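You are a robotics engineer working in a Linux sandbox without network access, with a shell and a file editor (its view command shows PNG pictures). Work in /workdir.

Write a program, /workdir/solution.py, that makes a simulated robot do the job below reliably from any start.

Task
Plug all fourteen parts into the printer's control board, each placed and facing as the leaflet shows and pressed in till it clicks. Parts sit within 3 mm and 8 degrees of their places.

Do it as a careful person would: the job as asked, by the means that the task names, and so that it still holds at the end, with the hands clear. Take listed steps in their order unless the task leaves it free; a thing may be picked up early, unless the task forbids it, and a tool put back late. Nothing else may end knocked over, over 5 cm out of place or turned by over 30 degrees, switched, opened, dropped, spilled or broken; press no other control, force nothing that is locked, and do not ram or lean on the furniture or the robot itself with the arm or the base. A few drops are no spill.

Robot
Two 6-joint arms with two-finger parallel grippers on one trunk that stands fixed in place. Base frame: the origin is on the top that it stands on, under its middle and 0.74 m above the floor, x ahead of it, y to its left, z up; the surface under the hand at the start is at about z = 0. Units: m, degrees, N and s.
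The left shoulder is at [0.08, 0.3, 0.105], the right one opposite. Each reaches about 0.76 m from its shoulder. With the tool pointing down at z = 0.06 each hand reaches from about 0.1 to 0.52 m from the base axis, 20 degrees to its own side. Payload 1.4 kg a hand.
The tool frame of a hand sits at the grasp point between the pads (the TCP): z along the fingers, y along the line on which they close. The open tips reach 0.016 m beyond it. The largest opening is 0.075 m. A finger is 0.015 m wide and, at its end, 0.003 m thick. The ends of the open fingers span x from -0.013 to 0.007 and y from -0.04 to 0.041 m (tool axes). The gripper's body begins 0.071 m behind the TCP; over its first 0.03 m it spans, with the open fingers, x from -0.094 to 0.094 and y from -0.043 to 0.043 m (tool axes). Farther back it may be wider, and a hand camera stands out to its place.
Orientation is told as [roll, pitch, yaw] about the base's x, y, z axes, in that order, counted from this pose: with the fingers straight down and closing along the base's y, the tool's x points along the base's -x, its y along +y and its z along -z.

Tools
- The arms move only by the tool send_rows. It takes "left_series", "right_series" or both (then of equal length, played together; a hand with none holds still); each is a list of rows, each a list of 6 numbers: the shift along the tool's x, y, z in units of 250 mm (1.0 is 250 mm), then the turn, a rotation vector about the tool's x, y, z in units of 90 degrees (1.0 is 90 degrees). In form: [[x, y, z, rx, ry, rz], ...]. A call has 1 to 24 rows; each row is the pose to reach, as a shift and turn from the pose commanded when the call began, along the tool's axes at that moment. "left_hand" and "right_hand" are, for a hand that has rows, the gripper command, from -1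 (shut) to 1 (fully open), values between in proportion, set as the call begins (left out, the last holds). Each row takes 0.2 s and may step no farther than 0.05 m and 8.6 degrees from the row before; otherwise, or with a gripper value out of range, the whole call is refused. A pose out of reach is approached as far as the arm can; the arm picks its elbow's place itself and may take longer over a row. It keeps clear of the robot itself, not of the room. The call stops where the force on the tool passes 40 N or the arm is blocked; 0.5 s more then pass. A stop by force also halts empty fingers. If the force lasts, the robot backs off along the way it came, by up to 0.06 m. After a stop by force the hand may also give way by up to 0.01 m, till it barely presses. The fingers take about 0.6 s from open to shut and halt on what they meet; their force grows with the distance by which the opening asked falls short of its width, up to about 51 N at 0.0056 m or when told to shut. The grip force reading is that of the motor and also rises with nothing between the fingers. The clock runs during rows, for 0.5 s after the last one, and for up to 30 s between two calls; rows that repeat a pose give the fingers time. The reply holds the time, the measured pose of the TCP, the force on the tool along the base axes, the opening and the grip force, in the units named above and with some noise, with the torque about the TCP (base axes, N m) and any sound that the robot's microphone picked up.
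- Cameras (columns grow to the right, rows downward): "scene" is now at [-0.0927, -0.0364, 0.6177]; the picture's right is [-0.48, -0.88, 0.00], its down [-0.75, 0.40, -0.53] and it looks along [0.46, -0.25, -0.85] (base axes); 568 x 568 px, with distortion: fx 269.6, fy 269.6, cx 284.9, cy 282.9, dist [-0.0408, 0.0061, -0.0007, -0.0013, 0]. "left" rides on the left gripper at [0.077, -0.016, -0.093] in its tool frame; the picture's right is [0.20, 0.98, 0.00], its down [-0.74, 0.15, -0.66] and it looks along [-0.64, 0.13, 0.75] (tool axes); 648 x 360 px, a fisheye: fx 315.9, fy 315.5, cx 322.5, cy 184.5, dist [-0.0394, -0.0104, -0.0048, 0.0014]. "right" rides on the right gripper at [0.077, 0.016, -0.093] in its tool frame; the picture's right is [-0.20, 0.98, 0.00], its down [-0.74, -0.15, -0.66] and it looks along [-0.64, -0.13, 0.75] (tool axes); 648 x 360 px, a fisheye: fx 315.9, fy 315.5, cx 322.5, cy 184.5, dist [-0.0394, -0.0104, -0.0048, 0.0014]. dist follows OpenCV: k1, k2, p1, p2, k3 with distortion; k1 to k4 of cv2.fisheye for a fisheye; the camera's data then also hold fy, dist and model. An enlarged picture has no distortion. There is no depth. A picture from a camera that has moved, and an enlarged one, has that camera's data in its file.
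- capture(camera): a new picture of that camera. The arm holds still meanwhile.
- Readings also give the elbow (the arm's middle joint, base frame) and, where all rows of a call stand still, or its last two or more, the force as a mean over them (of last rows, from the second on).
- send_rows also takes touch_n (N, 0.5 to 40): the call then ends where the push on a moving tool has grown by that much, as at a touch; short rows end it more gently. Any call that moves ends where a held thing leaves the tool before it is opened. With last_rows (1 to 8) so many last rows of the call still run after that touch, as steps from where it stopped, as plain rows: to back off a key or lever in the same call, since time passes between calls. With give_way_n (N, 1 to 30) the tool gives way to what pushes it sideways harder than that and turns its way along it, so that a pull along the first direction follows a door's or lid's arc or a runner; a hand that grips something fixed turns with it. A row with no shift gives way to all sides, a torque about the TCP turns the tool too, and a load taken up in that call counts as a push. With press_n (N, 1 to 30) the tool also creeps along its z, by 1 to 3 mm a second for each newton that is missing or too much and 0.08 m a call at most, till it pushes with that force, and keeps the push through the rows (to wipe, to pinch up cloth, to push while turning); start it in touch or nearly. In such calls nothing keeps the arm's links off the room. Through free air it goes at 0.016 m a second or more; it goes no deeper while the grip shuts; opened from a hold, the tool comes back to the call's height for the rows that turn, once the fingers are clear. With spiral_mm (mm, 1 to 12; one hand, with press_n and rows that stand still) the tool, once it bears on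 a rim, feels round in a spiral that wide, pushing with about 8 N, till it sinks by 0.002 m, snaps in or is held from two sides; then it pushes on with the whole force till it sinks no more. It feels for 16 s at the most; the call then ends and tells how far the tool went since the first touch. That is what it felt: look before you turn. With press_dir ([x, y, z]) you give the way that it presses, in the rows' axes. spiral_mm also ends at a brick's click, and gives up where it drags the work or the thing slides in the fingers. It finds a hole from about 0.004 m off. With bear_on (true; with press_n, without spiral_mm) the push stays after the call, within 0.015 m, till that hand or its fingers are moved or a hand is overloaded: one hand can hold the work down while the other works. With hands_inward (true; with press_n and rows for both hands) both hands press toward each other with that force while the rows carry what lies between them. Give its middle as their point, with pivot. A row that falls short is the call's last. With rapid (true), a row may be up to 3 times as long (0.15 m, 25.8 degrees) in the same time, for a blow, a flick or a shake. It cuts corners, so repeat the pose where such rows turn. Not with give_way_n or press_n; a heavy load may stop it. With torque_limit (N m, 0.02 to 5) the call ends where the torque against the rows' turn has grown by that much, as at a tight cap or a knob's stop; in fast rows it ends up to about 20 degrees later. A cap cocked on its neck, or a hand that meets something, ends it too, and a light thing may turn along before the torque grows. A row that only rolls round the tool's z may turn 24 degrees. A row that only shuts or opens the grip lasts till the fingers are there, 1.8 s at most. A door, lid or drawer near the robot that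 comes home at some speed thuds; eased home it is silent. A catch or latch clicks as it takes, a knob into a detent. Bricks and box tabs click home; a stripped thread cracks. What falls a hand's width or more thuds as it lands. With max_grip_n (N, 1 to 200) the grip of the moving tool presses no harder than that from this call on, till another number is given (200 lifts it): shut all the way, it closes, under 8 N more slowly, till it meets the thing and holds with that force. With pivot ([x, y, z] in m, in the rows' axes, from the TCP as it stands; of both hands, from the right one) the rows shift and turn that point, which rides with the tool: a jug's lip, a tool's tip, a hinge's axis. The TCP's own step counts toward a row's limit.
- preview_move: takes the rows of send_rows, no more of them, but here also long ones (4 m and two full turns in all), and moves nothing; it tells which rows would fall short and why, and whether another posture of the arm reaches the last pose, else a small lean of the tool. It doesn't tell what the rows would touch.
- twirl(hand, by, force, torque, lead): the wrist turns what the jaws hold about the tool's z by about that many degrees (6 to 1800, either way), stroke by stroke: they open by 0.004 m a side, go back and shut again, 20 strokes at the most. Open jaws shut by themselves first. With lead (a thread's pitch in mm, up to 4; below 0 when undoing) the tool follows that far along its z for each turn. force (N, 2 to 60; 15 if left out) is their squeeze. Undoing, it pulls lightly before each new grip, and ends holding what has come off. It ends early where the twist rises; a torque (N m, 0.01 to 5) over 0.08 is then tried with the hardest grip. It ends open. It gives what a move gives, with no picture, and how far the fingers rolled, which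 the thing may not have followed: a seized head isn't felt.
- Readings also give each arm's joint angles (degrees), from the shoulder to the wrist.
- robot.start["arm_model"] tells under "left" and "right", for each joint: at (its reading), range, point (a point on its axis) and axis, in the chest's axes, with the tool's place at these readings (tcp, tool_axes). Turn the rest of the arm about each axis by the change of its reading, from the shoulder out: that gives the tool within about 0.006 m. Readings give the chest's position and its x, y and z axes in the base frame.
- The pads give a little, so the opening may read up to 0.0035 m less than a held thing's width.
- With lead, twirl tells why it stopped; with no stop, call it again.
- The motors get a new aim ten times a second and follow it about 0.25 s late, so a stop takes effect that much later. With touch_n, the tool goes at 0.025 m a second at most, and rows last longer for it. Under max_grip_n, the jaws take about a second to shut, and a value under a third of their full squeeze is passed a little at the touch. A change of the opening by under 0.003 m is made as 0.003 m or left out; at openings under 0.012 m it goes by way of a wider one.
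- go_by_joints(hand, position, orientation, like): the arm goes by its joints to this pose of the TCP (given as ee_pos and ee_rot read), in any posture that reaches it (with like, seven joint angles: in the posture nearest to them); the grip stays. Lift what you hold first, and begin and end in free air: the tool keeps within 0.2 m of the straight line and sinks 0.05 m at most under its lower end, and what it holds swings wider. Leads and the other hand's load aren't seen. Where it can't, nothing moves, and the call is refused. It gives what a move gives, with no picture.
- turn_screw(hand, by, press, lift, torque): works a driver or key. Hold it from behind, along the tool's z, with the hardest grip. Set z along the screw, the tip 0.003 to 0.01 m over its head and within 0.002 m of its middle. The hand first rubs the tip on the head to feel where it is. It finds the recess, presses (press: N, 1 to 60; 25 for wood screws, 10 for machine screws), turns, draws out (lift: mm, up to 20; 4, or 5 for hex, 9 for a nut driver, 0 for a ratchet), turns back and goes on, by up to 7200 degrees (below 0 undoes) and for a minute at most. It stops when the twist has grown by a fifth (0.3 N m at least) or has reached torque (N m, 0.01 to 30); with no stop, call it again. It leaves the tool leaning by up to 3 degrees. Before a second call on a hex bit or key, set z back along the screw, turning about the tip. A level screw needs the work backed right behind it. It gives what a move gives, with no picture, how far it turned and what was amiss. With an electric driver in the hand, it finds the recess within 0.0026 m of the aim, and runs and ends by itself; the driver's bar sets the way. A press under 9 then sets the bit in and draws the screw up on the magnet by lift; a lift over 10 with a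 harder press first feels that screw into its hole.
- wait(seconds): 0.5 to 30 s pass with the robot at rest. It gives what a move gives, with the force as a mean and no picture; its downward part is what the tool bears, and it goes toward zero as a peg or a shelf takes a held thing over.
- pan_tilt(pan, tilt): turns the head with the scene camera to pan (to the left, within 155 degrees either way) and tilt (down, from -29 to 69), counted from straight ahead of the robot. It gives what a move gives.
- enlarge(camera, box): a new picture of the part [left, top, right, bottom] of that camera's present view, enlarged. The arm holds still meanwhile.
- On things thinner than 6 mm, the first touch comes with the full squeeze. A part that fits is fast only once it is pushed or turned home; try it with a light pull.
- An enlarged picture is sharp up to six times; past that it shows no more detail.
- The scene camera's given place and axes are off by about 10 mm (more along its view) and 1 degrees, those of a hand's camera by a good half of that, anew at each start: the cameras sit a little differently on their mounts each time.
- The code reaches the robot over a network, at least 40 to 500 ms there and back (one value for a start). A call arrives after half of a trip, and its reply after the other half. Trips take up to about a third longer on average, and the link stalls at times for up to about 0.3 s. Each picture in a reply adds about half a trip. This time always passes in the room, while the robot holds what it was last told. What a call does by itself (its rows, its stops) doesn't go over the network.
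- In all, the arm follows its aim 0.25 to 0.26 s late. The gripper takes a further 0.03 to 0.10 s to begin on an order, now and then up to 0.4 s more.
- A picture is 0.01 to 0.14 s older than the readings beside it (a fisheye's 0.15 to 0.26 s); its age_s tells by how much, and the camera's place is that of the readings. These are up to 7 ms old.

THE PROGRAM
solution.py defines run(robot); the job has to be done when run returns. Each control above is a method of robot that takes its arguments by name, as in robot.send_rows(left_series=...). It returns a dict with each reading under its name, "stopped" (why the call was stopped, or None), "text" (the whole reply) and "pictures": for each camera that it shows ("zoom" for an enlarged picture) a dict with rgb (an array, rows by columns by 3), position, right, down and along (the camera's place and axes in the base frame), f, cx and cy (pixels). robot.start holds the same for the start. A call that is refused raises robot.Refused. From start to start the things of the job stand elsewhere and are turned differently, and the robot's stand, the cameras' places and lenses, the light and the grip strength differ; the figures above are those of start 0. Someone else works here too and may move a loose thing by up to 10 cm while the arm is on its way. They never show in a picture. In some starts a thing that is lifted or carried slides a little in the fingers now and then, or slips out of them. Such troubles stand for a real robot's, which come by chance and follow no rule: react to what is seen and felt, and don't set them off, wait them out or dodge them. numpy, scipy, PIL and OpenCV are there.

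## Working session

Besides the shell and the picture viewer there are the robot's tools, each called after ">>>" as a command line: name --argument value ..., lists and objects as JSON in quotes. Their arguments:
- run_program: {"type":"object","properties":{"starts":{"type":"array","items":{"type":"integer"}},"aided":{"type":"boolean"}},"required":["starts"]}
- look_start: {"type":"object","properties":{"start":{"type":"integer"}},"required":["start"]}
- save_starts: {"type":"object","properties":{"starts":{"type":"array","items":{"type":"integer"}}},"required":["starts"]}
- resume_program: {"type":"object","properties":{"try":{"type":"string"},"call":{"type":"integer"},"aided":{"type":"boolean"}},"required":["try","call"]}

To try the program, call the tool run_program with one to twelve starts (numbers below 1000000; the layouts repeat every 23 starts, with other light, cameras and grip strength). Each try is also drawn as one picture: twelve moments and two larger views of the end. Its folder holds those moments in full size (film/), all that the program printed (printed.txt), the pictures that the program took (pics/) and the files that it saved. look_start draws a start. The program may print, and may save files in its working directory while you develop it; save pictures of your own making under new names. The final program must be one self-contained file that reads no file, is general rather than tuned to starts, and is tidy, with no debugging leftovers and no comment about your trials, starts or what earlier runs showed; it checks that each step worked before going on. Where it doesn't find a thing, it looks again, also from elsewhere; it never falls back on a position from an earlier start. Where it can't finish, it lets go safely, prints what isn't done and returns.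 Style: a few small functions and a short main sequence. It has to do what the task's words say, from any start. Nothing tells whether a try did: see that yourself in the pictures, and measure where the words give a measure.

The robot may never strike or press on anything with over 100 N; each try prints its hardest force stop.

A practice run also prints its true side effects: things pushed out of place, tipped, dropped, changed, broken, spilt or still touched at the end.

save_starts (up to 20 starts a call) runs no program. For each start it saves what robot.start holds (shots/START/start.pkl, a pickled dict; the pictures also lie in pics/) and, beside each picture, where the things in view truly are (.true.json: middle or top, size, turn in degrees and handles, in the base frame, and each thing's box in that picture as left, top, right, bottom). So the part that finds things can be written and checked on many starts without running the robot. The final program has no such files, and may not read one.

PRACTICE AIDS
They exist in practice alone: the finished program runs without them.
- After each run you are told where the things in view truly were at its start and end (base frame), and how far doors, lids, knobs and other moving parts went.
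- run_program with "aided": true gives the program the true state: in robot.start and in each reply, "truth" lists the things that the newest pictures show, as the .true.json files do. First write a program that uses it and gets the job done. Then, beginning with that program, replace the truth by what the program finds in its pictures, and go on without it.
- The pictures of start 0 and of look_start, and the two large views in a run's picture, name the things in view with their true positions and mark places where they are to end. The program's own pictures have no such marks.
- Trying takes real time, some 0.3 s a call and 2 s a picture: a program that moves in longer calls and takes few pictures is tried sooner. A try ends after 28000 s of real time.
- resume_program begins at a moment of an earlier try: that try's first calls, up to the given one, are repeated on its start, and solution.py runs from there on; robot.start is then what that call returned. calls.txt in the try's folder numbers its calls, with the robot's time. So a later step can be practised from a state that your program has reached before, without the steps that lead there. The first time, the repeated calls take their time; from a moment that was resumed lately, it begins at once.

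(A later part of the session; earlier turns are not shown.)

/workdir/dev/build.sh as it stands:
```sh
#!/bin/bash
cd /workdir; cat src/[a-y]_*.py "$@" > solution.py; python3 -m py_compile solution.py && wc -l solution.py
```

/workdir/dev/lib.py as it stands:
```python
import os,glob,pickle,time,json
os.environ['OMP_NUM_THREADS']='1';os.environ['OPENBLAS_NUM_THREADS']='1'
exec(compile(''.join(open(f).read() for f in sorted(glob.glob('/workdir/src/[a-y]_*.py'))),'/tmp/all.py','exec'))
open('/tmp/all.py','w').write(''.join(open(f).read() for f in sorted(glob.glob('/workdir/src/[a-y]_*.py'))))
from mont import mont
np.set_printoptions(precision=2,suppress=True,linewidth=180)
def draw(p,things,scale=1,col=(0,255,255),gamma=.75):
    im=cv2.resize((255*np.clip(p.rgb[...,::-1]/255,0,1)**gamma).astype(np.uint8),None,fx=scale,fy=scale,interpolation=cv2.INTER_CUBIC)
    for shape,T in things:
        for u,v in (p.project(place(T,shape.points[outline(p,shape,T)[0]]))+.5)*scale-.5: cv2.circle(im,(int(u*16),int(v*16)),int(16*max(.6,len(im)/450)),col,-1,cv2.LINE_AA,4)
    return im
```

```bash
cd /workdir; cat src/g_job.py src/h_main.py; cat dev/hooks.py; cat dev/sub.py
```

```text
# ---------------------------------------------------------------- handling

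# The sideways forces with which a part feels for its socket, and the downward ones that press it home, in N.
SWAYS, PRESSES = (2.5, 3.5, 4.5), (8, 13, 18, 23, 28, 32)


def let_go(job, width):
    """Open as wide as there is room for, and draw the hand up."""
    arm, room = job.arm, job.room()
    arm.load = np.zeros((1, 3))
    wide = room.clearance(arm.tool(), width + 14, 2) > min(room.clearance(arm.tool(), width + 6, 2), 1) - 0.5
    arm.fingers_to(max(width + (14 if wide else 6), 13))
    arm.glide(lifted(arm.tool(), HOVER), 8)


def take(job, kind, move):
    """Grip the part, lift it and return the hold as it came out. For a low grip the tips go down till they touch."""
    arm, room = job.arm, job.room()
    low = room.clearance(move.tool, move.opening, 0) < 2
    arm.travel(job.room((kind, move.tool @ inv(move.hold))), arm.solve(lifted(move.tool, HOVER)), move.opening, SHAKE)
    arm.reach(lifted(move.tool, -1.5 * low))
    if norm(arm.miss(move.tool)) < 6:
        arm.fingers_to(0)
    if not -4 < arm.opening - move.width < 2.5:
        let_go(job, move.opening - 6)
        raise Hitch("the fingers didn't get the part")
    hold = move.hold @ nudge(offset(inv(move.tool) @ arm.tool(), PAD) * [1, 0, 1, 0, 1, 0], PAD)
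    arm.load = place(inv(hold), kind.points[::8])
    arm.glide(lifted(move.tool, HOVER), 8)
    return hold


def put(job, tool, width):
    """Set the held part down."""
    job.arm.travel(job.room(), job.arm.solve(lifted(tool, HOVER)), None, SHAKE)
    job.arm.reach(lifted(tool, -2))
    let_go(job, width)


def in_hand(picture, tool, kind, hold):
    """The pose of the held part. One that has slid or turned far between the pads has to be gripped anew."""
    closing = abs(hold[:3, 1])
    slides = [tool @ nudge(np.array([4 * k, 0, 3 * k, 0, tilt * DEGREE, 0]), PAD) @ inv(hold)
              for k, tilt in product((0, -1, 1, -2, 2), (0, -12, 12))]
    fits = [fit([picture], kind, T, (3, 2, 1, 0.6, 0.4), np.r_[1.5 - 0.7 * closing, 2 + 2 * closing]) for T in slides]
    odds, areas = np.transpose([rate([picture], kind, T) for T, _, _ in fits])
    scores = odds / (areas[0] + 1) + [2 * match for _, _, match in fits]
    T = fits[scores.argmax() * (scores.max() > scores[0] + 0.5)][0]
    if norm(offset(inv(tool) @ T @ hold, PAD)[:3]) > 5.5 or angle(T @ hold, tool) > 12:
        raise Hitch("the part has slid in the fingers")
    flips = rate_flips(picture, kind, T)
    if flips.max() > flips[0] + 150:
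        raise Hitch("the part is held the wrong way round")
    return T


def aim(job, kind, move, seat):
    """From one picture of the held part over its seat on the case or the mat, the pose of the tool that seats it."""
    arm = job.arm
    shape, was, doubt = (CASE, job.case, SLIDING) if move.plugs else (GROUND, np.eye(4), (1, 0.3))
    picture = arm.picture(job.fixed() + job.loose, place(was @ seat, UP * 25), 55)
    T = in_hand(picture, arm.tool(), kind, move.hold)
    picture.things.append((kind, T))
    fits = [fit([picture], shape, was, (*wide, 3, 2, 1, 0.6), doubt) for wide in ((), (7, 5))]
    seen, _, match = max(fits, key=lambda result: result[2])
    if move.plugs:
        if match < 0.25:
            raise Hitch("the board isn't where it was")
        job.case = level(seen)
    return seen @ seat @ inv(T) @ arm.tool()


def wiggle(arm, tool, point, sway):
    """Push a point on the tool down lightly, twisting to and fro about it while a sideways push circles round."""
    turns = np.radians(np.arange(45, 721, 45))
    size = sway * np.minimum(np.minimum(turns, turns[-1] - turns) / 2, 1)
    twists = [nudge(np.r_[np.zeros(5), a], place(tool, point)) @ tool for a in size * np.sin(1.5 * turns) / 100]
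    forces = np.stack([size * np.cos(turns), size * np.sin(turns), np.full(len(turns), -4.5)], 1)
    arm.send(arm.solve(np.array(twists)) + arm.leaning(tool, point, forces))


def press(arm, tool, point):
    """Push straight down, ever more firmly, till a latch clicks or the tool slips off."""
    clicks, q = arm.clicks, arm.solve(tool)
    with suppress(Hitch):
        for force in PRESSES:
            *aside, height = arm.miss(tool)
            if arm.clicks > clicks or norm(aside) > 6 or height < -7:
                break
            arm.send(q + arm.leaning(tool, point, np.outer(np.subtract(force, (3, 1, 0, 0)), -UP)))
    arm.send(np.linspace(arm.aim, q, 4)[[1, 2, 3, 3]])


def work_in(arm, kind, move, tool):
    """Work the part into its holder, or into its socket and press it home. Says whether it is in."""
    clicks, point = arm.clicks, inv(move.hold)[:3, 3]
    arm.dip(shift((kind.depth - 1) * UP) @ tool)
    with suppress(Hitch):
        arm.glide(tool, 3)
        for sway in SWAYS:
            if arm.miss(tool)[2] > kind.depth - 3.5:
                wiggle(arm, tool, point, sway)
    if move.plugs and norm(arm.miss(tool)[:2]) < 3 and arm.clicks <= clicks:
        press(arm, tool, point)
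    else:
        arm.send([arm.solve(tool)] * 2)
    *aside, height = arm.miss(tool)
    return arm.clicks > clicks or norm(aside) < 3 and height < (1.5 if move.plugs else kind.depth - 3)


def insert(job, kind, move):
    """Put the held part into its socket or holder and let go. The retries go by the line of sight, the least sure."""
    arm, seat = job.arm, inv(job.case) @ move.goal if move.plugs else move.goal
    arm.travel(job.room(), arm.solve(lifted(move.goal @ move.hold, HOVER)))
    sight = unit(((arm.tool() @ arm.lens())[:3, 3] - move.goal[:3, 3]) * (1 - UP))
    for aside in (0, 1.3, -1.3):
        tool = shift(aside * sight) @ aim(job, kind, move, seat)
        if work_in(arm, kind, move, tool):
            return let_go(job, move.width)
        arm.glide(lifted(tool, HOVER))
        arm.send(arm.aim + SHORT_SHAKE)
        arm.aim = arm.q
    raise Hitch("the part doesn't go in")


def push_home(job, kind, seat):
    """Press a part that stands in its socket home with the shut fingertips."""
    arm, T = job.arm, job.case @ seat
    tools = np.array([T @ pose(spin(2, yaw) @ DOWN, UP * kind.size[2] + TIP) for yaw in range(0, 360, 90)])
    tool = tools[strain(arm, tools).argmin()]
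    arm.travel(job.room((kind, T)), arm.solve(lifted(tool, HOVER)), 0, SHAKE)
    arm.reach(tool)
    press(arm, tool, TIP)
    arm.glide(lifted(tool, HOVER), 8)


def carry_out(job, kind, move):
    """Make a move. After a hitch, a part that is still held goes back to where it came from."""
    arm = job.arm
    try:
        move = move._replace(hold=take(job, kind, move))
        if move.goes_in:
            insert(job, kind, move)
        else:
            put(job, move.goal @ move.hold, move.width)
    except Hitch:
        with suppress(Hitch):
            if arm.load.any() and arm.opening > 1.5:
                put(job, move.tool, move.width)
        if arm.load.any() or arm.opening < 10:
            let_go(job, move.width)
        raise


# ---------------------------------------------------------------- the job

def in_socket(kind, T, seat, mm=4, degrees=15):
    """Whether the part stands in this seat's socket, facing the right way."""
    *aside, height = place(T, kind.centre) - place(seat, kind.centre)
    return norm(aside) < mm and height < 1.5 * mm and angle(T @ kind.turns, seat).min() < degrees


def work_on(job, kind, seat):
    """Move a part of this kind till it clicks in, or sits true in its socket and won't. Says whether it is in."""
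    clicks, last, tried, pushed, shaken = job.arm.clicks, job.case @ seat, [], False, False
    for _ in range(16):
        try:
            if shaken:
                survey(job)
            last, shaken = find(job, kind, last), False
            if last is None:
                return False
            if pushed and in_socket(kind, last, job.case @ seat, 1.8, 4):
                return True
            pushed = not pushed and in_socket(kind, last, job.case @ seat)
            if pushed:
                push_home(job, kind, seat)
            else:
                move = Planner(job.arm, job.room(), kind, last, job.case @ seat, tried).next_move()
                tried.append(move.tool)
                carry_out(job, kind, move)
                last = move.goal
        except Hitch:
            shaken = True
        if job.arm.clicks > clicks:
            return True
        job.loose.append((kind, last))
    return False


def install(job, kind, seat):
    """Plug in a part and look at it. Says whether its socket is filled."""
    if not work_on(job, kind, seat):
        return False
    with suppress(Hitch):
        if not in_socket(kind, look(job, kind, job.case @ seat), job.case @ seat):
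            print(f"A {kind.name} doesn't seem to sit as the leaflet shows.")
    job.seated.append((kind, seat))
    return True


def run(robot):
    job, left = Job(robot), STEPS
    try:
        calibrate(job)
        survey(job)
        touch_down(job)
        for _ in range(2):
            left = [(kind, seat) for kind, seat in left if not install(job, kind, seat)]
        for kind, seat in job.seated:
            if job.arm.clicks < len(job.seated):
                with suppress(Hitch):
                    push_home(job, kind, seat)
        park(job)
    except Hitch as hitch:
        print("Stopped:", hitch)
    print(f"{job.arm.clicks} of {len(STEPS)} parts clicked home.")
    if left:
        print("Not plugged in:", ", ".join(kind.name for kind, _ in left))

# ================= dev hooks
import time, pickle, re, base64, zlib, copy
np.set_printoptions(precision=1, suppress=True, linewidth=200)
DEV = dict(calls=0, t=0, n=0, log=[], t0=time.time(), job=None, file=open('trace.txt', 'a'), hitches=[], moves=0)
def say(*a): print('[%d %ds]' % (DEV['calls'], DEV['t']), *a, flush=True, file=DEV['file'])
def show6(T, about=np.zeros(3)): return offset(T, about) / UNITS
def draw(p, things, size=420, gamma=.75):
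    scale = size / p.size[0]
    im = cv2.resize((255 * np.clip(p.rgb[..., ::-1] / 255, 0, 1) ** gamma).astype(np.uint8), None, fx=scale, fy=scale, interpolation=cv2.INTER_AREA)
    for shape, T in things:
        for u, v in (p.project(place(T, shape.points[outline(p, shape, T)[0]])) + .5) * scale - .5:
            cv2.circle(im, (int(u * 16), int(v * 16)), 10, (0, 0, 255) if shape not in KINDS else (0, 255, 255), -1, cv2.LINE_AA, 4)
    return im
def keep(tag, p, things, size=420):
    im = draw(p, things, size); cv2.putText(im, f'{p.call} {tag}', (4, 16), 0, .55, (255, 255, 255), 2); cv2.imwrite(f'v{p.call:04d}_{tag.split()[0]}.jpg', im)
KL = list(dict.fromkeys(k for k, _ in STEPS))
def pack(p): return dict(call=p.call, camera=p.camera0, things=[(KL.index(s) if s in KL else {BENCH: -1, GROUND: -3, CASE: -4}.get(s, -2), T) for s, T in p.things], opening=p.opening, gains=p.gains)
class Spy:
    def __init__(s, robot): s.robot = robot; s.start = robot.start; s.Refused = robot.Refused
    def __getattr__(s, name):
        def call(**kw):
            r = getattr(s.robot, name)(**kw); DEV['calls'] += 1; DEV['t'] = r.get('time', DEV['t']); DEV['reply'] = r
            odd = [l for l in r.get('text', '').split('\n') if l and not re.match(r'(left|right|chest|head|time|stops so far)', l)]
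            if name == 'send_rows' and odd: say('   text:', odd)
            if r.get('truth') is not None: DEV['truth'] = r['truth']
            return r
        return call
def wrap(owner, name):
    def deco(f):
        old = owner[name] if isinstance(owner, dict) else getattr(owner, name)
        new = lambda *a, **k: f(old, *a, **k)
        owner.__setitem__(name, new) if isinstance(owner, dict) else setattr(owner, name, new)
    return deco
G_ = globals()
@wrap(Hitch, '__init__')
def _(old, h, *a):
    old(h, *a); say('HITCH', *a); DEV['hitches'].append('%d:%s' % (DEV['calls'], str(a[0]).replace('the ', '')[:18]))
@wrap(Picture, '__init__')
def _(old, p, data, gains, *a):
    old(p, data, gains, *a); p.call = DEV['calls']; p.gains = gains; p.opening = 75
@wrap(Arm, 'picture')
def _(old, arm, *a):
    p = old(arm, *a); p.camera0 = p.camera; p.opening = arm.opening; DEV.setdefault('pics', []).append(p); DEV['pics'] = DEV['pics'][-4:]; return p
@wrap(Job, 'head_picture')
def _(old, job, *a):
    p = old(job, *a); p.camera0 = p.camera; DEV['job'] = job; return p
@wrap(G_, 'calibrate')
def _(old, job):
    arm = job.arm; old(job); m = np.array([show6(arm.tool(q) @ arm.lens() @ s, BENCH.centre) for q, s, _ in arm.sightings])
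    say('calibrated', arm.side, len(m), 'rms', np.sqrt((m ** 2).mean(0)).round(2).tolist(), 'origin', job.origin, 'mount', arm.errors[18:] / UNITS)
@wrap(G_, 'touch_down')
def _(old, job):
    arm = job.arm; e = arm.errors; old(job); m = np.array([show6(arm.tool(q) @ arm.lens() @ s, BENCH.centre) for q, s, _ in arm.sightings])
    say('touched', [np.array([place(arm.tool(q, x), TIP)[2] - z for x in (e, arm.errors)]) for q, z in arm.touches], 'rms', np.sqrt((m ** 2).mean(0)).round(2).tolist(), 'mount', arm.errors[18:] / UNITS)
@wrap(G_, 'fit')
def _(old, pictures, shape, *a):
    r = old(pictures, shape, *a); DEV['fits'] = DEV.get('fits', [])[-8:] + [(shape, *r)]; return r
@wrap(G_, 'find_case')
def _(old, job, wide, tiles):
    old(job, wide, tiles); say('case', show6(job.case)[[0, 1, 5]], 'head', show6(DEV['fits'][-3][1]), 'matches', [round(float(f[3]), 2) for f in DEV['fits'][-3:]])
@wrap(G_, 'gather')
def _(old, job, pictures, regions, kinds):
    t = time.time(); parts = old(job, pictures, regions, kinds)
    say('gather %.0fs' % (time.time() - t), ' '.join(f'{k.name.split()[0][:4]}{place(T, k.centre)[:2].round().astype(int).tolist()}'.replace(' ', '') for k, T in parts))
    for p in pictures: keep('survey', p, [(CASE, job.case)] + parts, 568); p.camera0 = p.camera
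    DEV['log'].append(dict(what='gather', pictures=[pack(p) for p in pictures], origin=job.origin, parts=[(KL.index(k), T) for k, T in parts]))
    return parts
@wrap(G_, 'best_poses')
def _(old, pictures, kind, poses):
    DEV['best'] = old(pictures, kind, poses); return DEV['best']
@wrap(G_, 'rate_flips')
def _(old, *a):
    r = old(*a); DEV['flips'] = DEV.get('flips', 0) + r; return r
@wrap(G_, 'look')
def _(old, job, kind, guess):
    DEV['best'] = None; DEV['pics'] = []; DEV['flips'] = np.zeros(4); T = None
    try: T = old(job, kind, guess); return T
    finally:
        if DEV['best']:
            o, a, B = DEV['best'][0]; T = B if T is None else T; c = place(T, kind.centre); f = np.sort(DEV['flips'])
            say('look', kind.name, 'odds', round(o), 'per %.1f' % (o / (a + 1)), 'at', c, 'moved', c - place(guess, kind.centre), 'up', T[2, :3].round(2).tolist(), 'turned %.0f' % angle(T, guess), 'rested', c - place(B, kind.centre), *(['lead %.0f in %d' % (f[-1] - f[-2], len(DEV['pics']))] if f.any() else []))
            for p in DEV['pics']: keep('look ' + kind.name, p, [(kind, T)], 320)
            DEV['log'].append(dict(what='look', pictures=[pack(p) for p in DEV['pics']], kind=KL.index(kind), guess=guess, T=T))
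def lean_of(X): return round(np.degrees(np.arccos(min(1, -X[2, 2]))))
@wrap(Planner, 'next_move')
def _(old, P):
    t = time.time(); m = old(P); DEV['moves'] += 1
    say('plan %.0fs' % (time.time() - t), P.arm.side, 'PLUG' if m.plugs else 'UP' if m.goal[2, 2] > .9 else 'LAY', 'xyz'[abs(m.hold[:3, 1]).argmax()], 'lean', lean_of(m.tool), lean_of(m.goal @ m.hold), 'pad', place(m.hold, PAD), 'width %.1f open %.1f' % (m.width, m.opening), 'to', m.goal[:3, 3], 'q', np.degrees(P.arm.solve(m.tool)).round())
    return m
@wrap(Arm, 'glide')
def _(old, arm, T, *a):
    old(arm, T, *a); DEV['miss'] = arm.miss(T); DEV['target'] = T
@wrap(Arm, 'reach')
def _(old, arm, T):
    old(arm, T); DEV['miss'] = arm.miss(T)
@wrap(Arm, 'fingers_to')
def _(old, arm, opening):
    m = DEV.get('miss'); before = arm.tool(); old(arm, opening)
    say('   fingers', round(opening), '->', round(arm.opening, 1), 'miss', m, 'shift', place(arm.tool(), PAD) - place(before, PAD), 'F', DEV['reply'][arm.side + '_ft_force'])
@wrap(Arm, 'settle')
def _(old, arm, T, within):
    c = DEV['calls']; old(arm, T, within); say('   settled in', DEV['calls'] - c, arm.miss(T))
@wrap(Arm, 'dip')
def _(old, arm, T):
    try: old(arm, T)
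    finally: say('   dip miss', arm.miss(T))
@wrap(G_, 'in_hand')
def _(old, p, tool, kind, hold):
    T = None
    try: T = old(p, tool, kind, hold); return T
    finally:
        S = tool @ inv(hold) if T is None else T; o, a = rate([p], kind, S); DEV['held'] = S
        say('   in hand', show6(inv(tool) @ S @ hold, PAD), 'odds %.0f per %.1f' % (o, o / (a + 1)))
        DEV['log'].append(dict(what='hand', pictures=[pack(p)], kind=KL.index(kind), tool=tool, hold=hold, T=S))
@wrap(G_, 'aim')
def _(old, job, kind, move, seat):
    was = job.case if move.plugs else np.eye(4); DEV['fits'] = []
    try: return old(job, kind, move, seat)
    finally:
        fits = [f for f in DEV['fits'] if f[0] in (CASE, GROUND)]
        if fits:
            shape, seen, _, match = max(fits, key=lambda f: f[3]); p = DEV['pics'][-1]; DEV['log'][-1].update(goal=was @ seat, was=was, seen=seen)
            say('   board', show6(seen @ inv(was), (was @ seat)[:3, 3]), *['%.2f' % f[3] for f in fits], 'case', show6(job.case)[[0, 1, 5]])
            keep('hand ' + kind.name, p, [(kind, DEV['held']), (shape, seen)], 640)
@wrap(G_, 'wiggle')
def _(old, arm, tool, point, sway):
    before = arm.miss(tool)
    try: old(arm, tool, point, sway)
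    finally: say('   wiggle', sway, before, '->', arm.miss(tool), 'turn', show6(arm.tool() @ inv(tool))[3:])
@wrap(Arm, 'send')
def _(old, arm, *a):
    try: old(arm, *a)
    finally:
        if DEV.get('press') is not None: DEV['zs'].append(arm.miss(DEV['press'])); DEV['Fs'].append(DEV['reply'][arm.side + '_ft_force'][2])
@wrap(G_, 'press')
def _(old, arm, tool, point):
    DEV.update(press=tool, zs=[arm.miss(tool)], Fs=[]); c = arm.clicks; r = None
    try: r = old(arm, tool, point); return r
    finally:
        DEV['press'] = None; z = np.array(DEV['zs'])
        say('   press', 'TOP' if point is TIP else 'held', 'z', z[:, 2], 'xy', z[0, :2], z[-2, :2], 'F %.0f' % max(DEV['Fs'], default=0), 'open %.1f' % arm.opening, 'clicks', arm.clicks - c, r)
        DEV.setdefault('marks', []).append(('T' if point is TIP else '') + ('+' if arm.clicks > c else '-'))
def freeze(job):
    d = {k: v for k, v in vars(job).items() if k != 'robot'}
    for n in ('arm', 'idle'):
        a = d[n]; d[n] = {k: v for k, v in vars(a).items() if k != 'robot'}; d[n]['wide'] = {k: v for k, v in vars(a.wide).items() if k != 'rgb'}
    for n in ('loose', 'seated'): d[n] = [(KL.index(k), T) for k, T in d[n]]
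    return base64.b85encode(zlib.compress(pickle.dumps((d, DEV['calls'])))).decode()
def thaw(text, robot):
    d, DEV['calls'] = pickle.loads(zlib.decompress(base64.b85decode(text))); job = Job.__new__(Job)
    for n in ('arm', 'idle'):
        a = d[n]; arm = Arm.__new__(Arm); w = Picture.__new__(Picture); vars(w).update(a['wide']); vars(arm).update(a, robot=robot, wide=w); d[n] = arm
    for n in ('loose', 'seated'): d[n] = [(KL[k], T) for k, T in d[n]]
    vars(job).update(d, robot=robot); return job
@wrap(G_, 'install')
def _(old, job, kind, seat):
    say('=====', kind.name, len(job.seated) + 1); open(f's{DEV["calls"]}.state', 'w').write(freeze(job))
    DEV['marks'] = []; n, m = len(DEV['hitches']), DEV['moves']; r = old(job, kind, seat)
    DEV.setdefault('brief', []).append(f'{kind.name.split()[0][:4]}{DEV["moves"] - m}' + ''.join(DEV['marks']) + ('' if r else ' FAILED') + ('(' + ';'.join(DEV['hitches'][n:][:4]) + ')' if DEV['hitches'][n:] else ''))
    pickle.dump(DEV['log'], open('log.pkl', 'wb')); return r
def dump(): pickle.dump(DEV['log'], open('log.pkl', 'wb')); print(' '.join(DEV.get('brief', [])), '| sim %.0f real %.0f s' % (DEV['t'], time.time() - DEV['t0']))
@wrap(G_, 'run')
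def _(old, robot):
    try: old(Spy(robot))
    finally: dump()

@wrap(G_, 'work_on')
def _(old, job, kind, seat):
    if DEV['t'] > 7000: return False
    return old(job, kind, seat)
def sub(f,a,b):
    f='/workdir/'+f;s=open(f).read();assert s.count(a)==1,(f,a,s.count(a));open(f,'w').write(s.replace(a,b))
A,B,C,D,E,F,G,H=['src/'+n+'.py' for n in 'a_geometry b_vision c_room d_arm e_plan f_look g_job h_main'.split()]
```

```bash
cd /workdir; dev/build.sh; cat dev/tr.sh; W=190 dev/tr.sh 021_start11 735 860
```

```text
1508 solution.py
#!/bin/bash
# tr.sh RUN FROM TO [pattern]
awk -v a=$2 -v b=$3 '{n=substr($1,2)+0; if(n>=a&&n<=b) print}' /workdir/runs/$1/trace.txt | grep -E "${4:-.}" | sed -E 's/^\[([0-9]+) [0-9]+s\] */\1 /; s/\[ +/[/g; s/ +/ /g; s/ \]/]/g; s/(-?)0\.( |\])/0\2/g' | cut -c1-${W:-150}
736 fingers 28 -> 28.1 miss [1. 1.2 1.8] shift [-0.1 -0.2 0.1] F [0.2, 2.5, -0.2]
741 look stepper driver odds 711 per 1.6 at [-65.8 -218.9 20] moved [-1.5 0.7 -0.5] up [0.0, 0.0, 1.0] turned 5 rested [-0.2 -0.1 0.5] lead 1294 in 2
741 plan 0s right PLUG x lean 0 0 pad [0 -3. 17.] width 14.8 open 28.8 to [42.6 -44.1 23.5] q [-53. 14. 18. 56. 0 9.]
746 fingers 0 -> 13.8 miss [0.5 -0.4 -0.4] shift [0.4 -0.3 0.1] F [-1.3, 0.4, -0.2]
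750 in hand [-2.1 1.5 -0.5 0.4 1.2 0.5] odds 450 per 1.5
750 board [0.6 1.5 0 0 -0.2 0.3] 0.46 0.46 case [1. 1.3 0.2]
754 settled in 3 [0.5 -0.3 -0.5]
755 dip miss [0.2 -0.7 0.2]
757 wiggle 2.5 [0.3 -0.6 5.4] -> [0.3 -0.2 4.9] turn [-0.2 -0.5 0.1]
758 wiggle 3.5 [0.3 -0.2 4.9] -> [-1.9 0 2.4] turn [-0.3 0.3 0.1]
765 press held z [2.4 2.1 1. 0.5 0.1 -0.5 -2.4 2.2] xy [-1.9 0] [-3.9 0.1] F 28 open 12.6 clicks 0 None
768 in hand [-1.7 1.6 0 0.6 -1. 1.] odds 331 per 1.2
768 board [-0.4 -1. 0.1 0 -0.2 -0.2] 0.44 0.44 case [0.9 0.5 0]
770 settled in 1 [0.1 0.1 1.4]
771 dip miss [-0.4 0 -0.3]
779 press held z [2.1 1.1 0.2 -0.3 -0.7 -1.3 -3.2 2.3] xy [-0.5 0.1] [-1.8 0.8] F 28 open 12.6 clicks 0 None
782 in hand [-1.8 1.6 0.2 0.4 -1.3 0.9] odds 335 per 1.2
782 board [0 -0.3 0 -0.1 -0.2 0.1] 0.44 0.44 case [0.9 0.1 0]
787 settled in 4 [1.1 0 -1.2]
788 dip miss [1.3 0.3 -0.3]
790 wiggle 2.5 [1.8 0.1 5.1] -> [1.6 -0.4 4.7] turn [-0.1 -0.5 -0.2]
791 wiggle 3.5 [1.6 -0.4 4.7] -> [1.4 -0.7 4.7] turn [0.2 -0.5 0]
792 wiggle 4.5 [1.4 -0.7 4.7] -> [-2. 0.4 3.3] turn [0 0.4 -0.1]
799 press held z [3.3 1. 0.2 -0.4 -0.9 -1.5 -2.8 2.] xy [-2. 0.4] [-3.2 0.6] F 28 open 12.6 clicks 0 None
801 HITCH the part doesn't go in
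806 fingers 29 -> 28.6 miss [-1.7 1.6 3.2] shift [0.7 -0.8 -0.2] F [0.4, -0.2, 0.6]
812 case [0.6 0 -0.1] head [0 0 -0.1 0 0 0] matches [0.6, 0.52, 0.52]
812 gather 12s heat[75,-220] term[-128,112] firm[-35,-181] term[-114,235] yell[118,-116] step[-66,-217] blue[160,229] wire[5,-165] red[115,190]
817 look stepper driver odds 678 per 1.8 at [-65.3 -218.6 20] moved [0.5 0.3 0] up [0.0, -0.0, 1.0] turned 3 rested [-0.1 -0.4 -0.8] lead 1144 in 2
817 plan 0s right PLUG y lean 0 0 pad [-3. 1.1 19.] width 13.7 open 27.7 to [42.5 -44.1 23.5] q [-60 4. 29. 55. 0 95.]
822 fingers 0 -> 13.0 miss [-0.1 0.6 -0.1] shift [0 -0.1 0.1] F [-0.8, -0.2, -0.1]
826 in hand [-0.7 0.8 0.4 -0.3 -2.1 -0.6] odds 314 per 1.0
826 board [0.7 0.2 -0.2 -0.1 -0.1 0.1] 0.40 0.40 case [1.3 0.1 0]
829 settled in 2 [0.1 0.1 0.1]
830 dip miss [0 0.5 -0.2]
832 wiggle 2.5 [-0.3 0 5.1] -> [-0.2 0.2 4.6] turn [-0.2 -0.6 0]
833 wiggle 3.5 [-0.2 0.2 4.6] -> [-0.9 0.2 4.5] turn [0 -0.7 0.3]
834 wiggle 4.5 [-0.9 0.2 4.5] -> [2. 2.1 4.4] turn [0.6 -0.9 -0.2]
841 press held z [4.4 4.1 3.6 3.1 2.1 -0.6 -2.5 4.8] xy [2. 2.1] [-1.6 1.1] F 28 open 13.0 clicks 0 None
844 in hand [-0.8 0.7 0.4 0 -1.4 -0.4] odds 316 per 1.0
844 board [-0.2 -0.1 0.1 -0.1 -0.1 -0.1] 0.41 0.41 case [1.2 0 0]
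849 settled in 4 [-0.6 -1.1 0.4]
850 dip miss [-1.1 -1.3 -1.2]
852 wiggle 2.5 [0.2 -2.1 2.5] -> [-0.2 -3.2 0.2] turn [-0.5 0.1 0.1]
854 fingers 28 -> 27.9 miss [0.2 -2.1 2.5] shift [0.1 0.1 0.1] F [-3.4, 0.7, -0.9]
860 look stepper driver odds 727 per 1.9 at [43.5 -44.8 35.8] moved [1. -0.7 0.3] up [0.0, -0.0, 1.0] turned 1 rested [0.4 -0.6 -1.3] lead 1054 in 2
```

```bash
cd /workdir; cat dev/v1.py; cat dev/p1.py; cat dev/p5.py
```

```text
import sys,glob,cv2,numpy as np
# v1.py RUN FROM TO [cols] [size]
run,a,b=sys.argv[1],int(sys.argv[2]),int(sys.argv[3]);cols=int(sys.argv[4]) if len(sys.argv)>4 else 5;s=int(sys.argv[5]) if len(sys.argv)>5 else 300
fs=[f for f in sorted(glob.glob(f'/workdir/runs/{run}/v*.jpg')) if a<=int(f.split('/v')[-1][:4])<=b and (len(sys.argv)<7 or sys.argv[6] in f)]
def sq(im):
    k=s/max(im.shape[:2]);im=cv2.resize(im,None,fx=k,fy=k,interpolation=cv2.INTER_AREA);o=np.zeros((s,s,3),np.uint8);o[:im.shape[0],:im.shape[1]]=im[:s,:s];return o
ims=[sq(cv2.imread(f)) for f in fs][:30];ims+=[0*ims[0]]*(-len(ims)%cols)
cv2.imwrite('/tmp/a.png',np.vstack([np.hstack(ims[k:k+cols]) for k in range(0,len(ims),cols)]));print(len(fs))
from lib import *
import sys
class R: pass
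FIX=[(BENCH,np.eye(4))]
def layout(s,rng):
    th={}
    for c in ('scene','right','left'):
        for t in json.load(open(f'../shots/{s}/pics/000_{c}.true.json'))['things']: th[t['name'],tuple(t['centre'])]=t
    th=list(th.values());o=np.array([t for t in th if t['name']=='wireless card'][0]['centre'])*1000*[1,1,0]-[10,-170,0]
    K={k.name.split()[0]:k for k,_ in STEPS};K['heater']=RELAY;parts=[]
    for t in th:
        k=K.get(t['name'].split()[0])
        if k is None: continue
        c=np.array(t['centre'])*1000-o
        if t['tilt']==0 and k in(CARD,STICK,FAN): Rm=spin(2,-90)
        else: Rm=spin(2,rng.uniform(0,360))@spin(1 if k in(DRIVER,RELAY) else 0,rng.choice([-1,1])*t['tilt'])
        T=pose(Rm,c-Rm@k.centre)
        if k not in(CARD,STICK,FAN): T[2,3]-=Room(o,FIX).above(T,k.points,0)
        parts.append((k,T))
    return o,parts
def settle_pose(room,k,G):
    R=G[:3,:3];a=abs(R[2]).argmax();v=R[:,a]*np.sign(R[2,a])
    if a==2 and k in HOLDERS and R[2,2]>0: return G
    T=nudge(np.r_[0,0,0,unit(np.cross(v,UP))*np.arccos(min(1,v[2]))],place(G,k.centre))@G;T[2,3]-=room.above(T,k.points,0);return T
if __name__=='__main__':
  for s in map(int,sys.argv[1:]):
    rng=np.random.default_rng(s);o,parts=layout(s,rng);r=R();r.start=pickle.load(open(f'../shots/{s}/start.pkl','rb'));arm=Arm(r,'right',o);done=[];out=[];t0=time.time()
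    for k,seat in STEPS:
        c=[i for i,p in enumerate(parts) if p[0] is k]
        if not c: continue
        T=parts.pop(c[0])[1];room=Room(o,FIX+parts+done);txt=k.name.split()[0][:4]+'@%d'%norm((T[:3,3]-arm.foot[:3,3])[:2])
        if len(arm.views(room,place(T,k.centre),60)[0])==0: txt+=' NOVIEW'
        for n in range(5):
            try: m=Planner(arm,room,k,T,seat,[]).next_move()
            except Hitch: txt+=' NONE';break
            lean=lambda X:round(np.degrees(np.arccos(min(1,-X[2,2]))))
            txt+=' %s%s%d/%d'%('P' if m.plugs else 'U' if m.goal[2,2]>.8 else 'L','xyz'[abs(m.hold[:3,1]).argmax()],lean(m.tool),lean(m.goal@m.hold))+('' if m.plugs else 't%d'%round(np.degrees(np.arccos(abs(m.goal[2,:3]).max()))))
            if m.plugs: txt+='z%.0f'%place(m.hold,np.array([0,0,15.7]))[2];break
            T=settle_pose(room,k,m.goal)
        done.append((k,seat));out.append(txt)
    out=[t for t in out if len(t.split())>4 or 'NO' in t or '-v' in os.environ.get('V','')];print(s,round(time.time()-t0),'|'.join(out))
from p1 import *
import base64,zlib
KL=list(dict.fromkeys(k for k,_ in STEPS))
def chain(arm,room,k,T,seat):
    txt='';tried=[]
    for n in range(8):
        t0=time.time()
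        try: m=Planner(arm,room,k,T,seat,tried).next_move()
        except Hitch: txt+=' NONE';break
        lean=lambda X:round(np.degrees(np.arccos(min(1,-X[2,2]))))
        txt+=' %s%s%s%d/%d'%('P' if m.plugs else 'U' if m.goal[2,2]>.8 else 'L','i'*m.goes_in,'xyz'[abs(m.hold[:3,1]).argmax()],lean(m.tool),lean(m.goal@m.hold))+('' if m.plugs else 't%d'%round(np.degrees(np.arccos(abs(m.goal[2,:3]).max()))))+'(%.0fs)'%(time.time()-t0)
        if m.plugs: break
        T=settle_pose(room,k,m.goal) if not m.goes_in else m.goal
        if not m.goes_in and abs(m.goal[2,2])>.8:
            R=m.goal[:3,:3];v=R[:,2]*np.sign(R[2,2]);T=nudge(np.r_[0,0,0,unit(np.cross(v,UP))*np.arccos(min(1,v[2]))],place(m.goal,k.centre))@m.goal;T[2,3]-=room.above(T,k.points,0)
    return txt
if __name__=='__main__':
    d,_=pickle.loads(zlib.decompress(base64.b85decode(open('../runs/019_start0/s434.state').read())))
    arm=Arm.__new__(Arm);vars(arm).update(d['arm']);o=d['origin']
    loose=[(KL[k],T) for k,T in d['loose']];seated=[(KL[k],d['case']@T) for k,T in d['seated']]
    fixed=[(GROUND,np.eye(4)),(CASE,d['case'])]+seated
    for k,seat in STEPS[6:9]:
        i=[i for i,p in enumerate(loose) if p[0] is k][0];T=loose[i][1];room=Room(o,fixed+loose[:i]+loose[i+1:])
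        print(k.name,T[:3,3],chain(arm,room,k,T,d['case']@seat),flush=True)
    rest=[p for p in loose if p[0] in (TERMINAL,CARD,STICK)];room=Room(o,fixed+rest)
    for k,faces in ((FAN,(6,2,4)),(STICK,(2,4)),(CARD,(2,3,4)),(TERMINAL,(2,3,4,6)),(DRIVER,(6,2,3,4)),(RELAY,(6,))):
        seat=[s for kk,s in STEPS if kk is k][-1];rm=Room(o,fixed[:2]+[p for p in rest if p[0] is not k])
        for f in faces:
            T=pose(spin(2,37),(-70,-230,8))@resting(k,f);print(k.name,f,chain(arm,rm,k,T,d['case']@seat),flush=True)
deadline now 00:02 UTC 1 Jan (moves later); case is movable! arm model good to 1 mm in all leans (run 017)
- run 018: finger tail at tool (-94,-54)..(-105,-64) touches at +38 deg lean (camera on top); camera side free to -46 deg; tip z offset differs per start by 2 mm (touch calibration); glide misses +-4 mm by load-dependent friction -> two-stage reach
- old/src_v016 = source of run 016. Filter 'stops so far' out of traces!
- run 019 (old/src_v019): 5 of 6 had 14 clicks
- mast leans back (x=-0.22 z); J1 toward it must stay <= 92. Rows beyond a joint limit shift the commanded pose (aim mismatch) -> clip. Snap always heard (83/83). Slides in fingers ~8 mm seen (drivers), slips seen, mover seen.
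```

```bash
cd /workdir; W=170 dev/tr.sh 021_start11 860 880; W=150 dev/tr.sh 021_start11 0 735 'press|dip|=====' | head -40; cd dev; python3 v1.py 021_start11 750 860 3 560 hand
```

```text
860 look stepper driver odds 727 per 1.9 at [43.5 -44.8 35.8] moved [1. -0.7 0.3] up [0.0, -0.0, 1.0] turned 1 rested [0.4 -0.6 -1.3] lead 1054 in 2
868 text: ['heard: snap']
869 press TOP z [0.9 0.5 0 -0.9 -2.2 0.2] xy [-0.9 -0.4] [-0.8 0.7] F 22 open 0.0 clicks 1 None
874 look stepper driver odds 546 per 1.3 at [42.1 -43.9 35.8] moved [-1.1 0.1 0.3] up [0.0, 0.0, 1.0] turned 0 rested [0 0 -0.1] lead 1107 in 2
874 ===== heater relay 6
878 look heater relay odds 1738 per 2.2 at [76.2 -220.6 16.] moved [1.9 -0.4 -0.5] up [-1.0, -0.0, 0.0] turned 5 rested [0.5 -0.3 -1.1] lead 1839 in 2
878 plan 1s right LAY y lean 5 5 pad [2.3 0 12.3] width 23.2 open 37.2 to [-51.9 -212.4 16.] q [-35. 33. -6. 56. 1. -4.]
38 ===== stepper driver 1
89 dip miss [-0.8 -0.6 -2.9]
95 press held z [1.3 0.7 0 -0.6 -2.1 0.3] xy [0.2 0.2] [0 -0.2] F 19 open 12.5 clicks 1 None
101 ===== stepper driver 2
167 dip miss [-0.1 0.4 -1.9]
172 press held z [1.5 0.2 -0.3 -1.6 0] xy [-0.5 0.8] [0.1 0] F 14 open 12.6 clicks 1 None
178 ===== stepper driver 3
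524 dip miss [0.7 -0.4 -1.]
530 press held z [1.1 0.4 -0.1 -0.8 -2.2 -0.1] xy [-0.2 0.2] [-0.3 0.2] F 20 open 13.9 clicks 1 None
536 ===== stepper driver 4
591 dip miss [-0.7 -1.3 -1.]
599 press held z [1.9 0.2 -0.8 -2. -2.5 -3.1 -5.2 -0.7] xy [-0.7 0.1] [-1.9 0] F 27 open 13.9 clicks 1 None
605 ===== stepper driver 5
5
```

View /tmp/a.png

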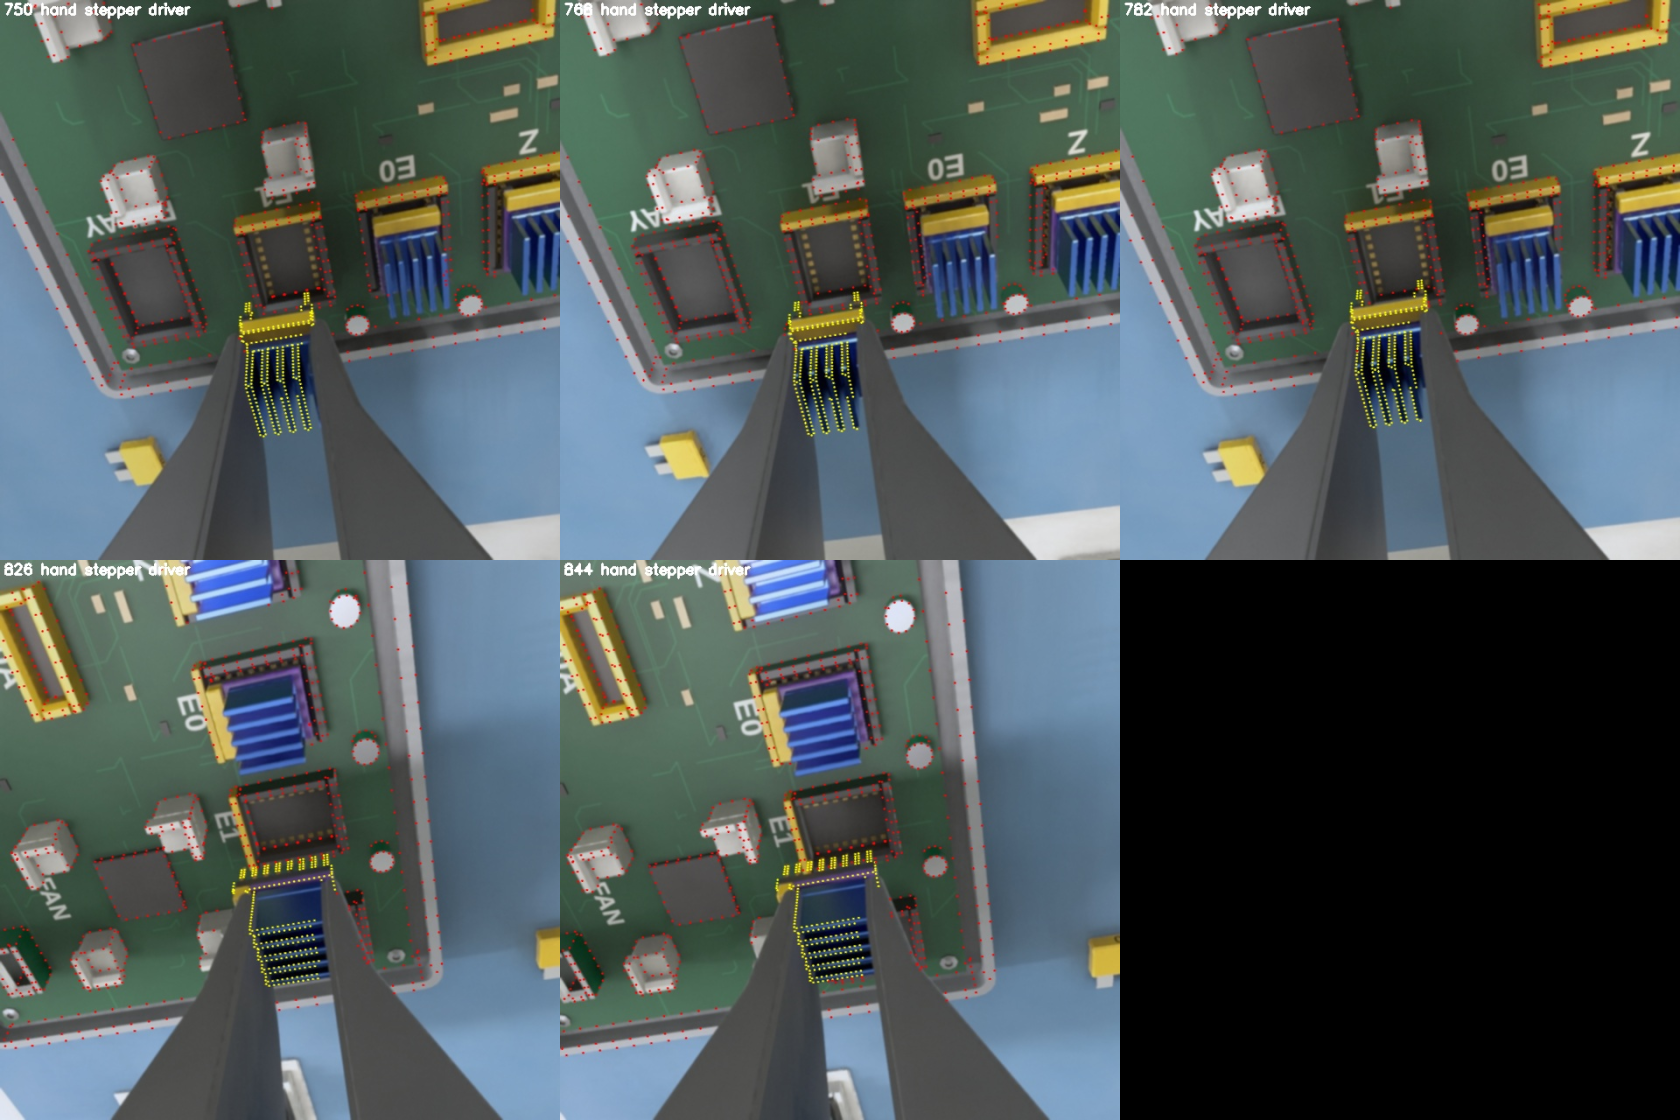

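```bash
cd /workdir; W=165 dev/tr.sh 021_start10 430 520; echo ...;  W=165 dev/tr.sh 021_start10 690 775; cd dev; python3 v1.py 021_start10 455 715 4 420 hand
```

```text
433 look heater relay odds 1665 per 2.7 at [41.9 -81. 40.8] moved [-1.1 -0.4 2.2] up [0.0, 0.0, 1.0] turned 4 rested [-0.4 0.4 0.9] lead 638 in 2
433 ===== red fuse 7
437 look red fuse odds 610 per 2.3 at [40 189.7 10.7] moved [1.7 0.8 0.1] up [-0.0, 1.0, 0.0] turned 2 rested [1.2 0.4 -1.7] lead 828 in 2
437 plan 1s right LAY z lean 10 10 pad [2.4 3.5 9.4] width 18.9 open 32.9 to [-58.3 173.3 10.8] q [37. 47. -26. 77. 9. 47.]
442 fingers 0 -> 17.9 miss [-1.2 -1.6 2.1] shift [0 0.6 -0.3] F [0.0, 0.4, 1.5]
448 fingers 33 -> 33.0 miss [-0.8 -0.8 1.7] shift [-0.2 0 0.1] F [0.1, -1.0, 0.6]
453 look red fuse odds 658 per 2.2 at [-67.2 180 10.7] moved [-2.2 0 0] up [0.0, 1.0, 0.0] turned 1 rested [0.3 0.2 -0.8] lead 837 in 2
453 plan 0s right UP x lean 40 45 pad [0 5.4 13.9] width 19.0 open 33.0 to [14.7 170 9.9] q [79. 43. -4. 78. -31. -50]
458 fingers 0 -> 17.8 miss [-0.2 -1.4 2.] shift [0 -0.1 0.2] F [0.0, -0.7, 1.2]
462 HITCH the part is held the wrong way round
462 in hand [0 0 0 0 0 0] odds -603 per -2.1
468 fingers 33 -> 32.6 miss [0.5 -1.1 2.6] shift [0.6 1.5 0.2] F [-0.3, -1.5, 1.2]
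475 case [0.4 0 0] head [0.1 -0.1 -0.1 0 0 0] matches [0.63, 0.45, 0.45]
475 gather 7s firm[-34,-180] term[-116,64] term[-45,139] yell[131,132] blue[45,306] red[-68,178] wire[5,-165]
481 look red fuse odds 626 per 2.3 at [-67.3 179. 10.7] moved [-0.1 -1. 0] up [0.0, 1.0, 0.0] turned 2 rested [0.1 0.6 -1.] lead 847 in 2
481 plan 0s right UP x lean 35 45 pad [0 4.9 12.9] width 19.0 open 33.0 to [14.4 170 10] q [77. 40 -3. 75. -27. -52.]
486 fingers 0 -> 17.8 miss [-0.1 -1. 2.3] shift [0.2 -0.3 0.1] F [-0.8, -0.9, 1.8]
490 HITCH the part is held the wrong way round
490 in hand [0 0 0 0 0 0] odds -656 per -2.2
496 fingers 33 -> 32.8 miss [0.4 -1.7 3.2] shift [-0.2 0.4 0] F [1.4, -0.9, 1.3]
503 case [0.4 0 0] head [0 0 0.1 0 0 0] matches [0.62, 0.45, 0.45]
503 gather 8s firm[-34,-180] term[-115,64] term[-42,138] yell[131,132] blue[45,306] red[-67,176] wire[3,-165]
508 look red fuse odds 603 per 2.2 at [-65.9 177.1 10.7] moved [1.4 -1.9 0] up [0.0, 1.0, 0.0] turned 0 rested [0.2 0.7 -1.] lead 849 in 2
508 plan 1s right LAY x lean 0 0 pad [0 3. 12.4] width 19.0 open 33.0 to [-145. 149.4 2.7] q [49. 16. 20 56. 1. 95.]
513 fingers 0 -> 17.9 miss [-1.7 -1.2 0.6] shift [-0.1 0.1 0.1] F [-0.9, -1.8, -0.1]
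519 fingers 33 -> 33.0 miss [-0.9 -1. 1.8] shift [0 0.2 0] F [1.0, -1.3, -0.1]
...
691 fingers 0 -> 17.8 miss [0.4 0.1 3.2] shift [-0.3 -0.2 0.2] F [-2.8, -2.2, 0.6]
697 fingers 33 -> 32.8 miss [-0.7 0.7 1.7] shift [0.2 -0.2 0] F [1.3, -0.6, -0.1]
702 look yellow fuse odds 684 per 2.5 at [-45.2 -297.6 10.7] moved [-0.2 2.4 0] up [0.0, -1.0, 0.0] turned 1 rested [1.3 -0.3 -2.1] lead 899 in 2
702 plan 0s right UP x lean 40 45 pad [0 -5.4 13.9] width 19.0 open 33.0 to [14.7 170 9.9] q [-72. 27. 22. 63. 35. 56.]
708 fingers 0 -> 17.9 miss [0 2.1 2.3] shift [0.2 -0.4 0] F [0.8, 0.0, 0.0]
712 HITCH the part is held the wrong way round
712 in hand [0 0 0 0 0 0] odds -528 per -1.8
718 fingers 33 -> 33.0 miss [0 1.3 2.6] shift [0 0.4 0.1] F [0.4, 0.5, 0.4]
724 case [0.3 0 0] head [0 0 0.1 0 0 0] matches [0.62, 0.45, 0.45]
724 gather 7s firm[-34,-180] term[-116,64] term[-45,138] yell[-46,-298] wire[5,-166]
728 look yellow fuse odds 625 per 2.2 at [-46.2 -298.7 12.4] moved [-0.9 -1.1 1.6] up [0.01, -0.99, 0.14] turned 8 rested [0 0 0] lead 864 in 2
728 plan 0s right UP x lean 37 40 pad [0 -2.8 12.3] width 19.0 open 33.0 to [14.7 270 9.9] q [-58. 13. 26. 62. 36. -106.]
734 fingers 0 -> 17.8 miss [-0.2 0.7 2.7] shift [1. -2. -0.4] F [0.9, -3.2, 1.5]
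738 in hand [1.2 0.6 1.2 0 -1.2 0.7] odds 359 per 2.6
738 board [0.6 0.1 0.1 0 0 -0.1] 0.58 0.58 case [0.3 0 0]
743 settled in 4 [0.4 -0.2 1.6]
744 dip miss [0.4 -0.5 0.4]
746 wiggle 2.5 [0.5 1.2 6.6] -> [0.5 0.7 4.9] turn [0.2 -0.7 0.2]
747 wiggle 3.5 [0.5 0.7 4.9] -> [0.7 0.7 4.8] turn [0.3 -0.8 -0.1]
747 HITCH out of reach
747 wiggle 4.5 [0.7 0.7 4.8] -> [0.7 0.7 4.8] turn [0.3 -0.8 -0.1]
751 in hand [1.2 0.7 1.1 0.1 -1. 0.7] odds 342 per 2.5
751 board [0.7 -0.4 0 0 0 -0.1] 0.48 0.48 case [0.3 0 0]
755 settled in 3 [0.4 -0.4 0]
756 dip miss [0.4 -0.3 0.7]
758 wiggle 2.5 [-0.1 0 6.9] -> [-0.3 0.2 5.1] turn [0.1 -0.7 0.3]
759 wiggle 3.5 [-0.3 0.2 5.1] -> [-0.1 0.1 5.1] turn [0.2 -0.8 0]
759 HITCH out of reach
759 wiggle 4.5 [-0.1 0.1 5.1] -> [-0.1 0.1 5.1] turn [0.2 -0.8 0]
763 in hand [1.3 0.7 1.1 0.1 -1.2 0.7] odds 350 per 2.5
763 board [1. -0.1 -0.1 0 0 -0.1] 0.51 0.51 case [0.3 0 0]
768 settled in 4 [-0.3 -0.1 0.1]
769 dip miss [-0.1 0 0.5]
771 wiggle 2.5 [0.4 0.6 6.8] -> [0.2 0.4 5.1] turn [0.3 -0.6 0.1]
772 wiggle 3.5 [0.2 0.4 5.1] -> [0.9 -0.7 0.8] turn [0.2 -0.3 0]
774 fingers 33 -> 32.8 miss [0.4 0.6 6.8] shift [0.3 -0.1 0.1] F [0.1, -3.4, -1.2]
4
```

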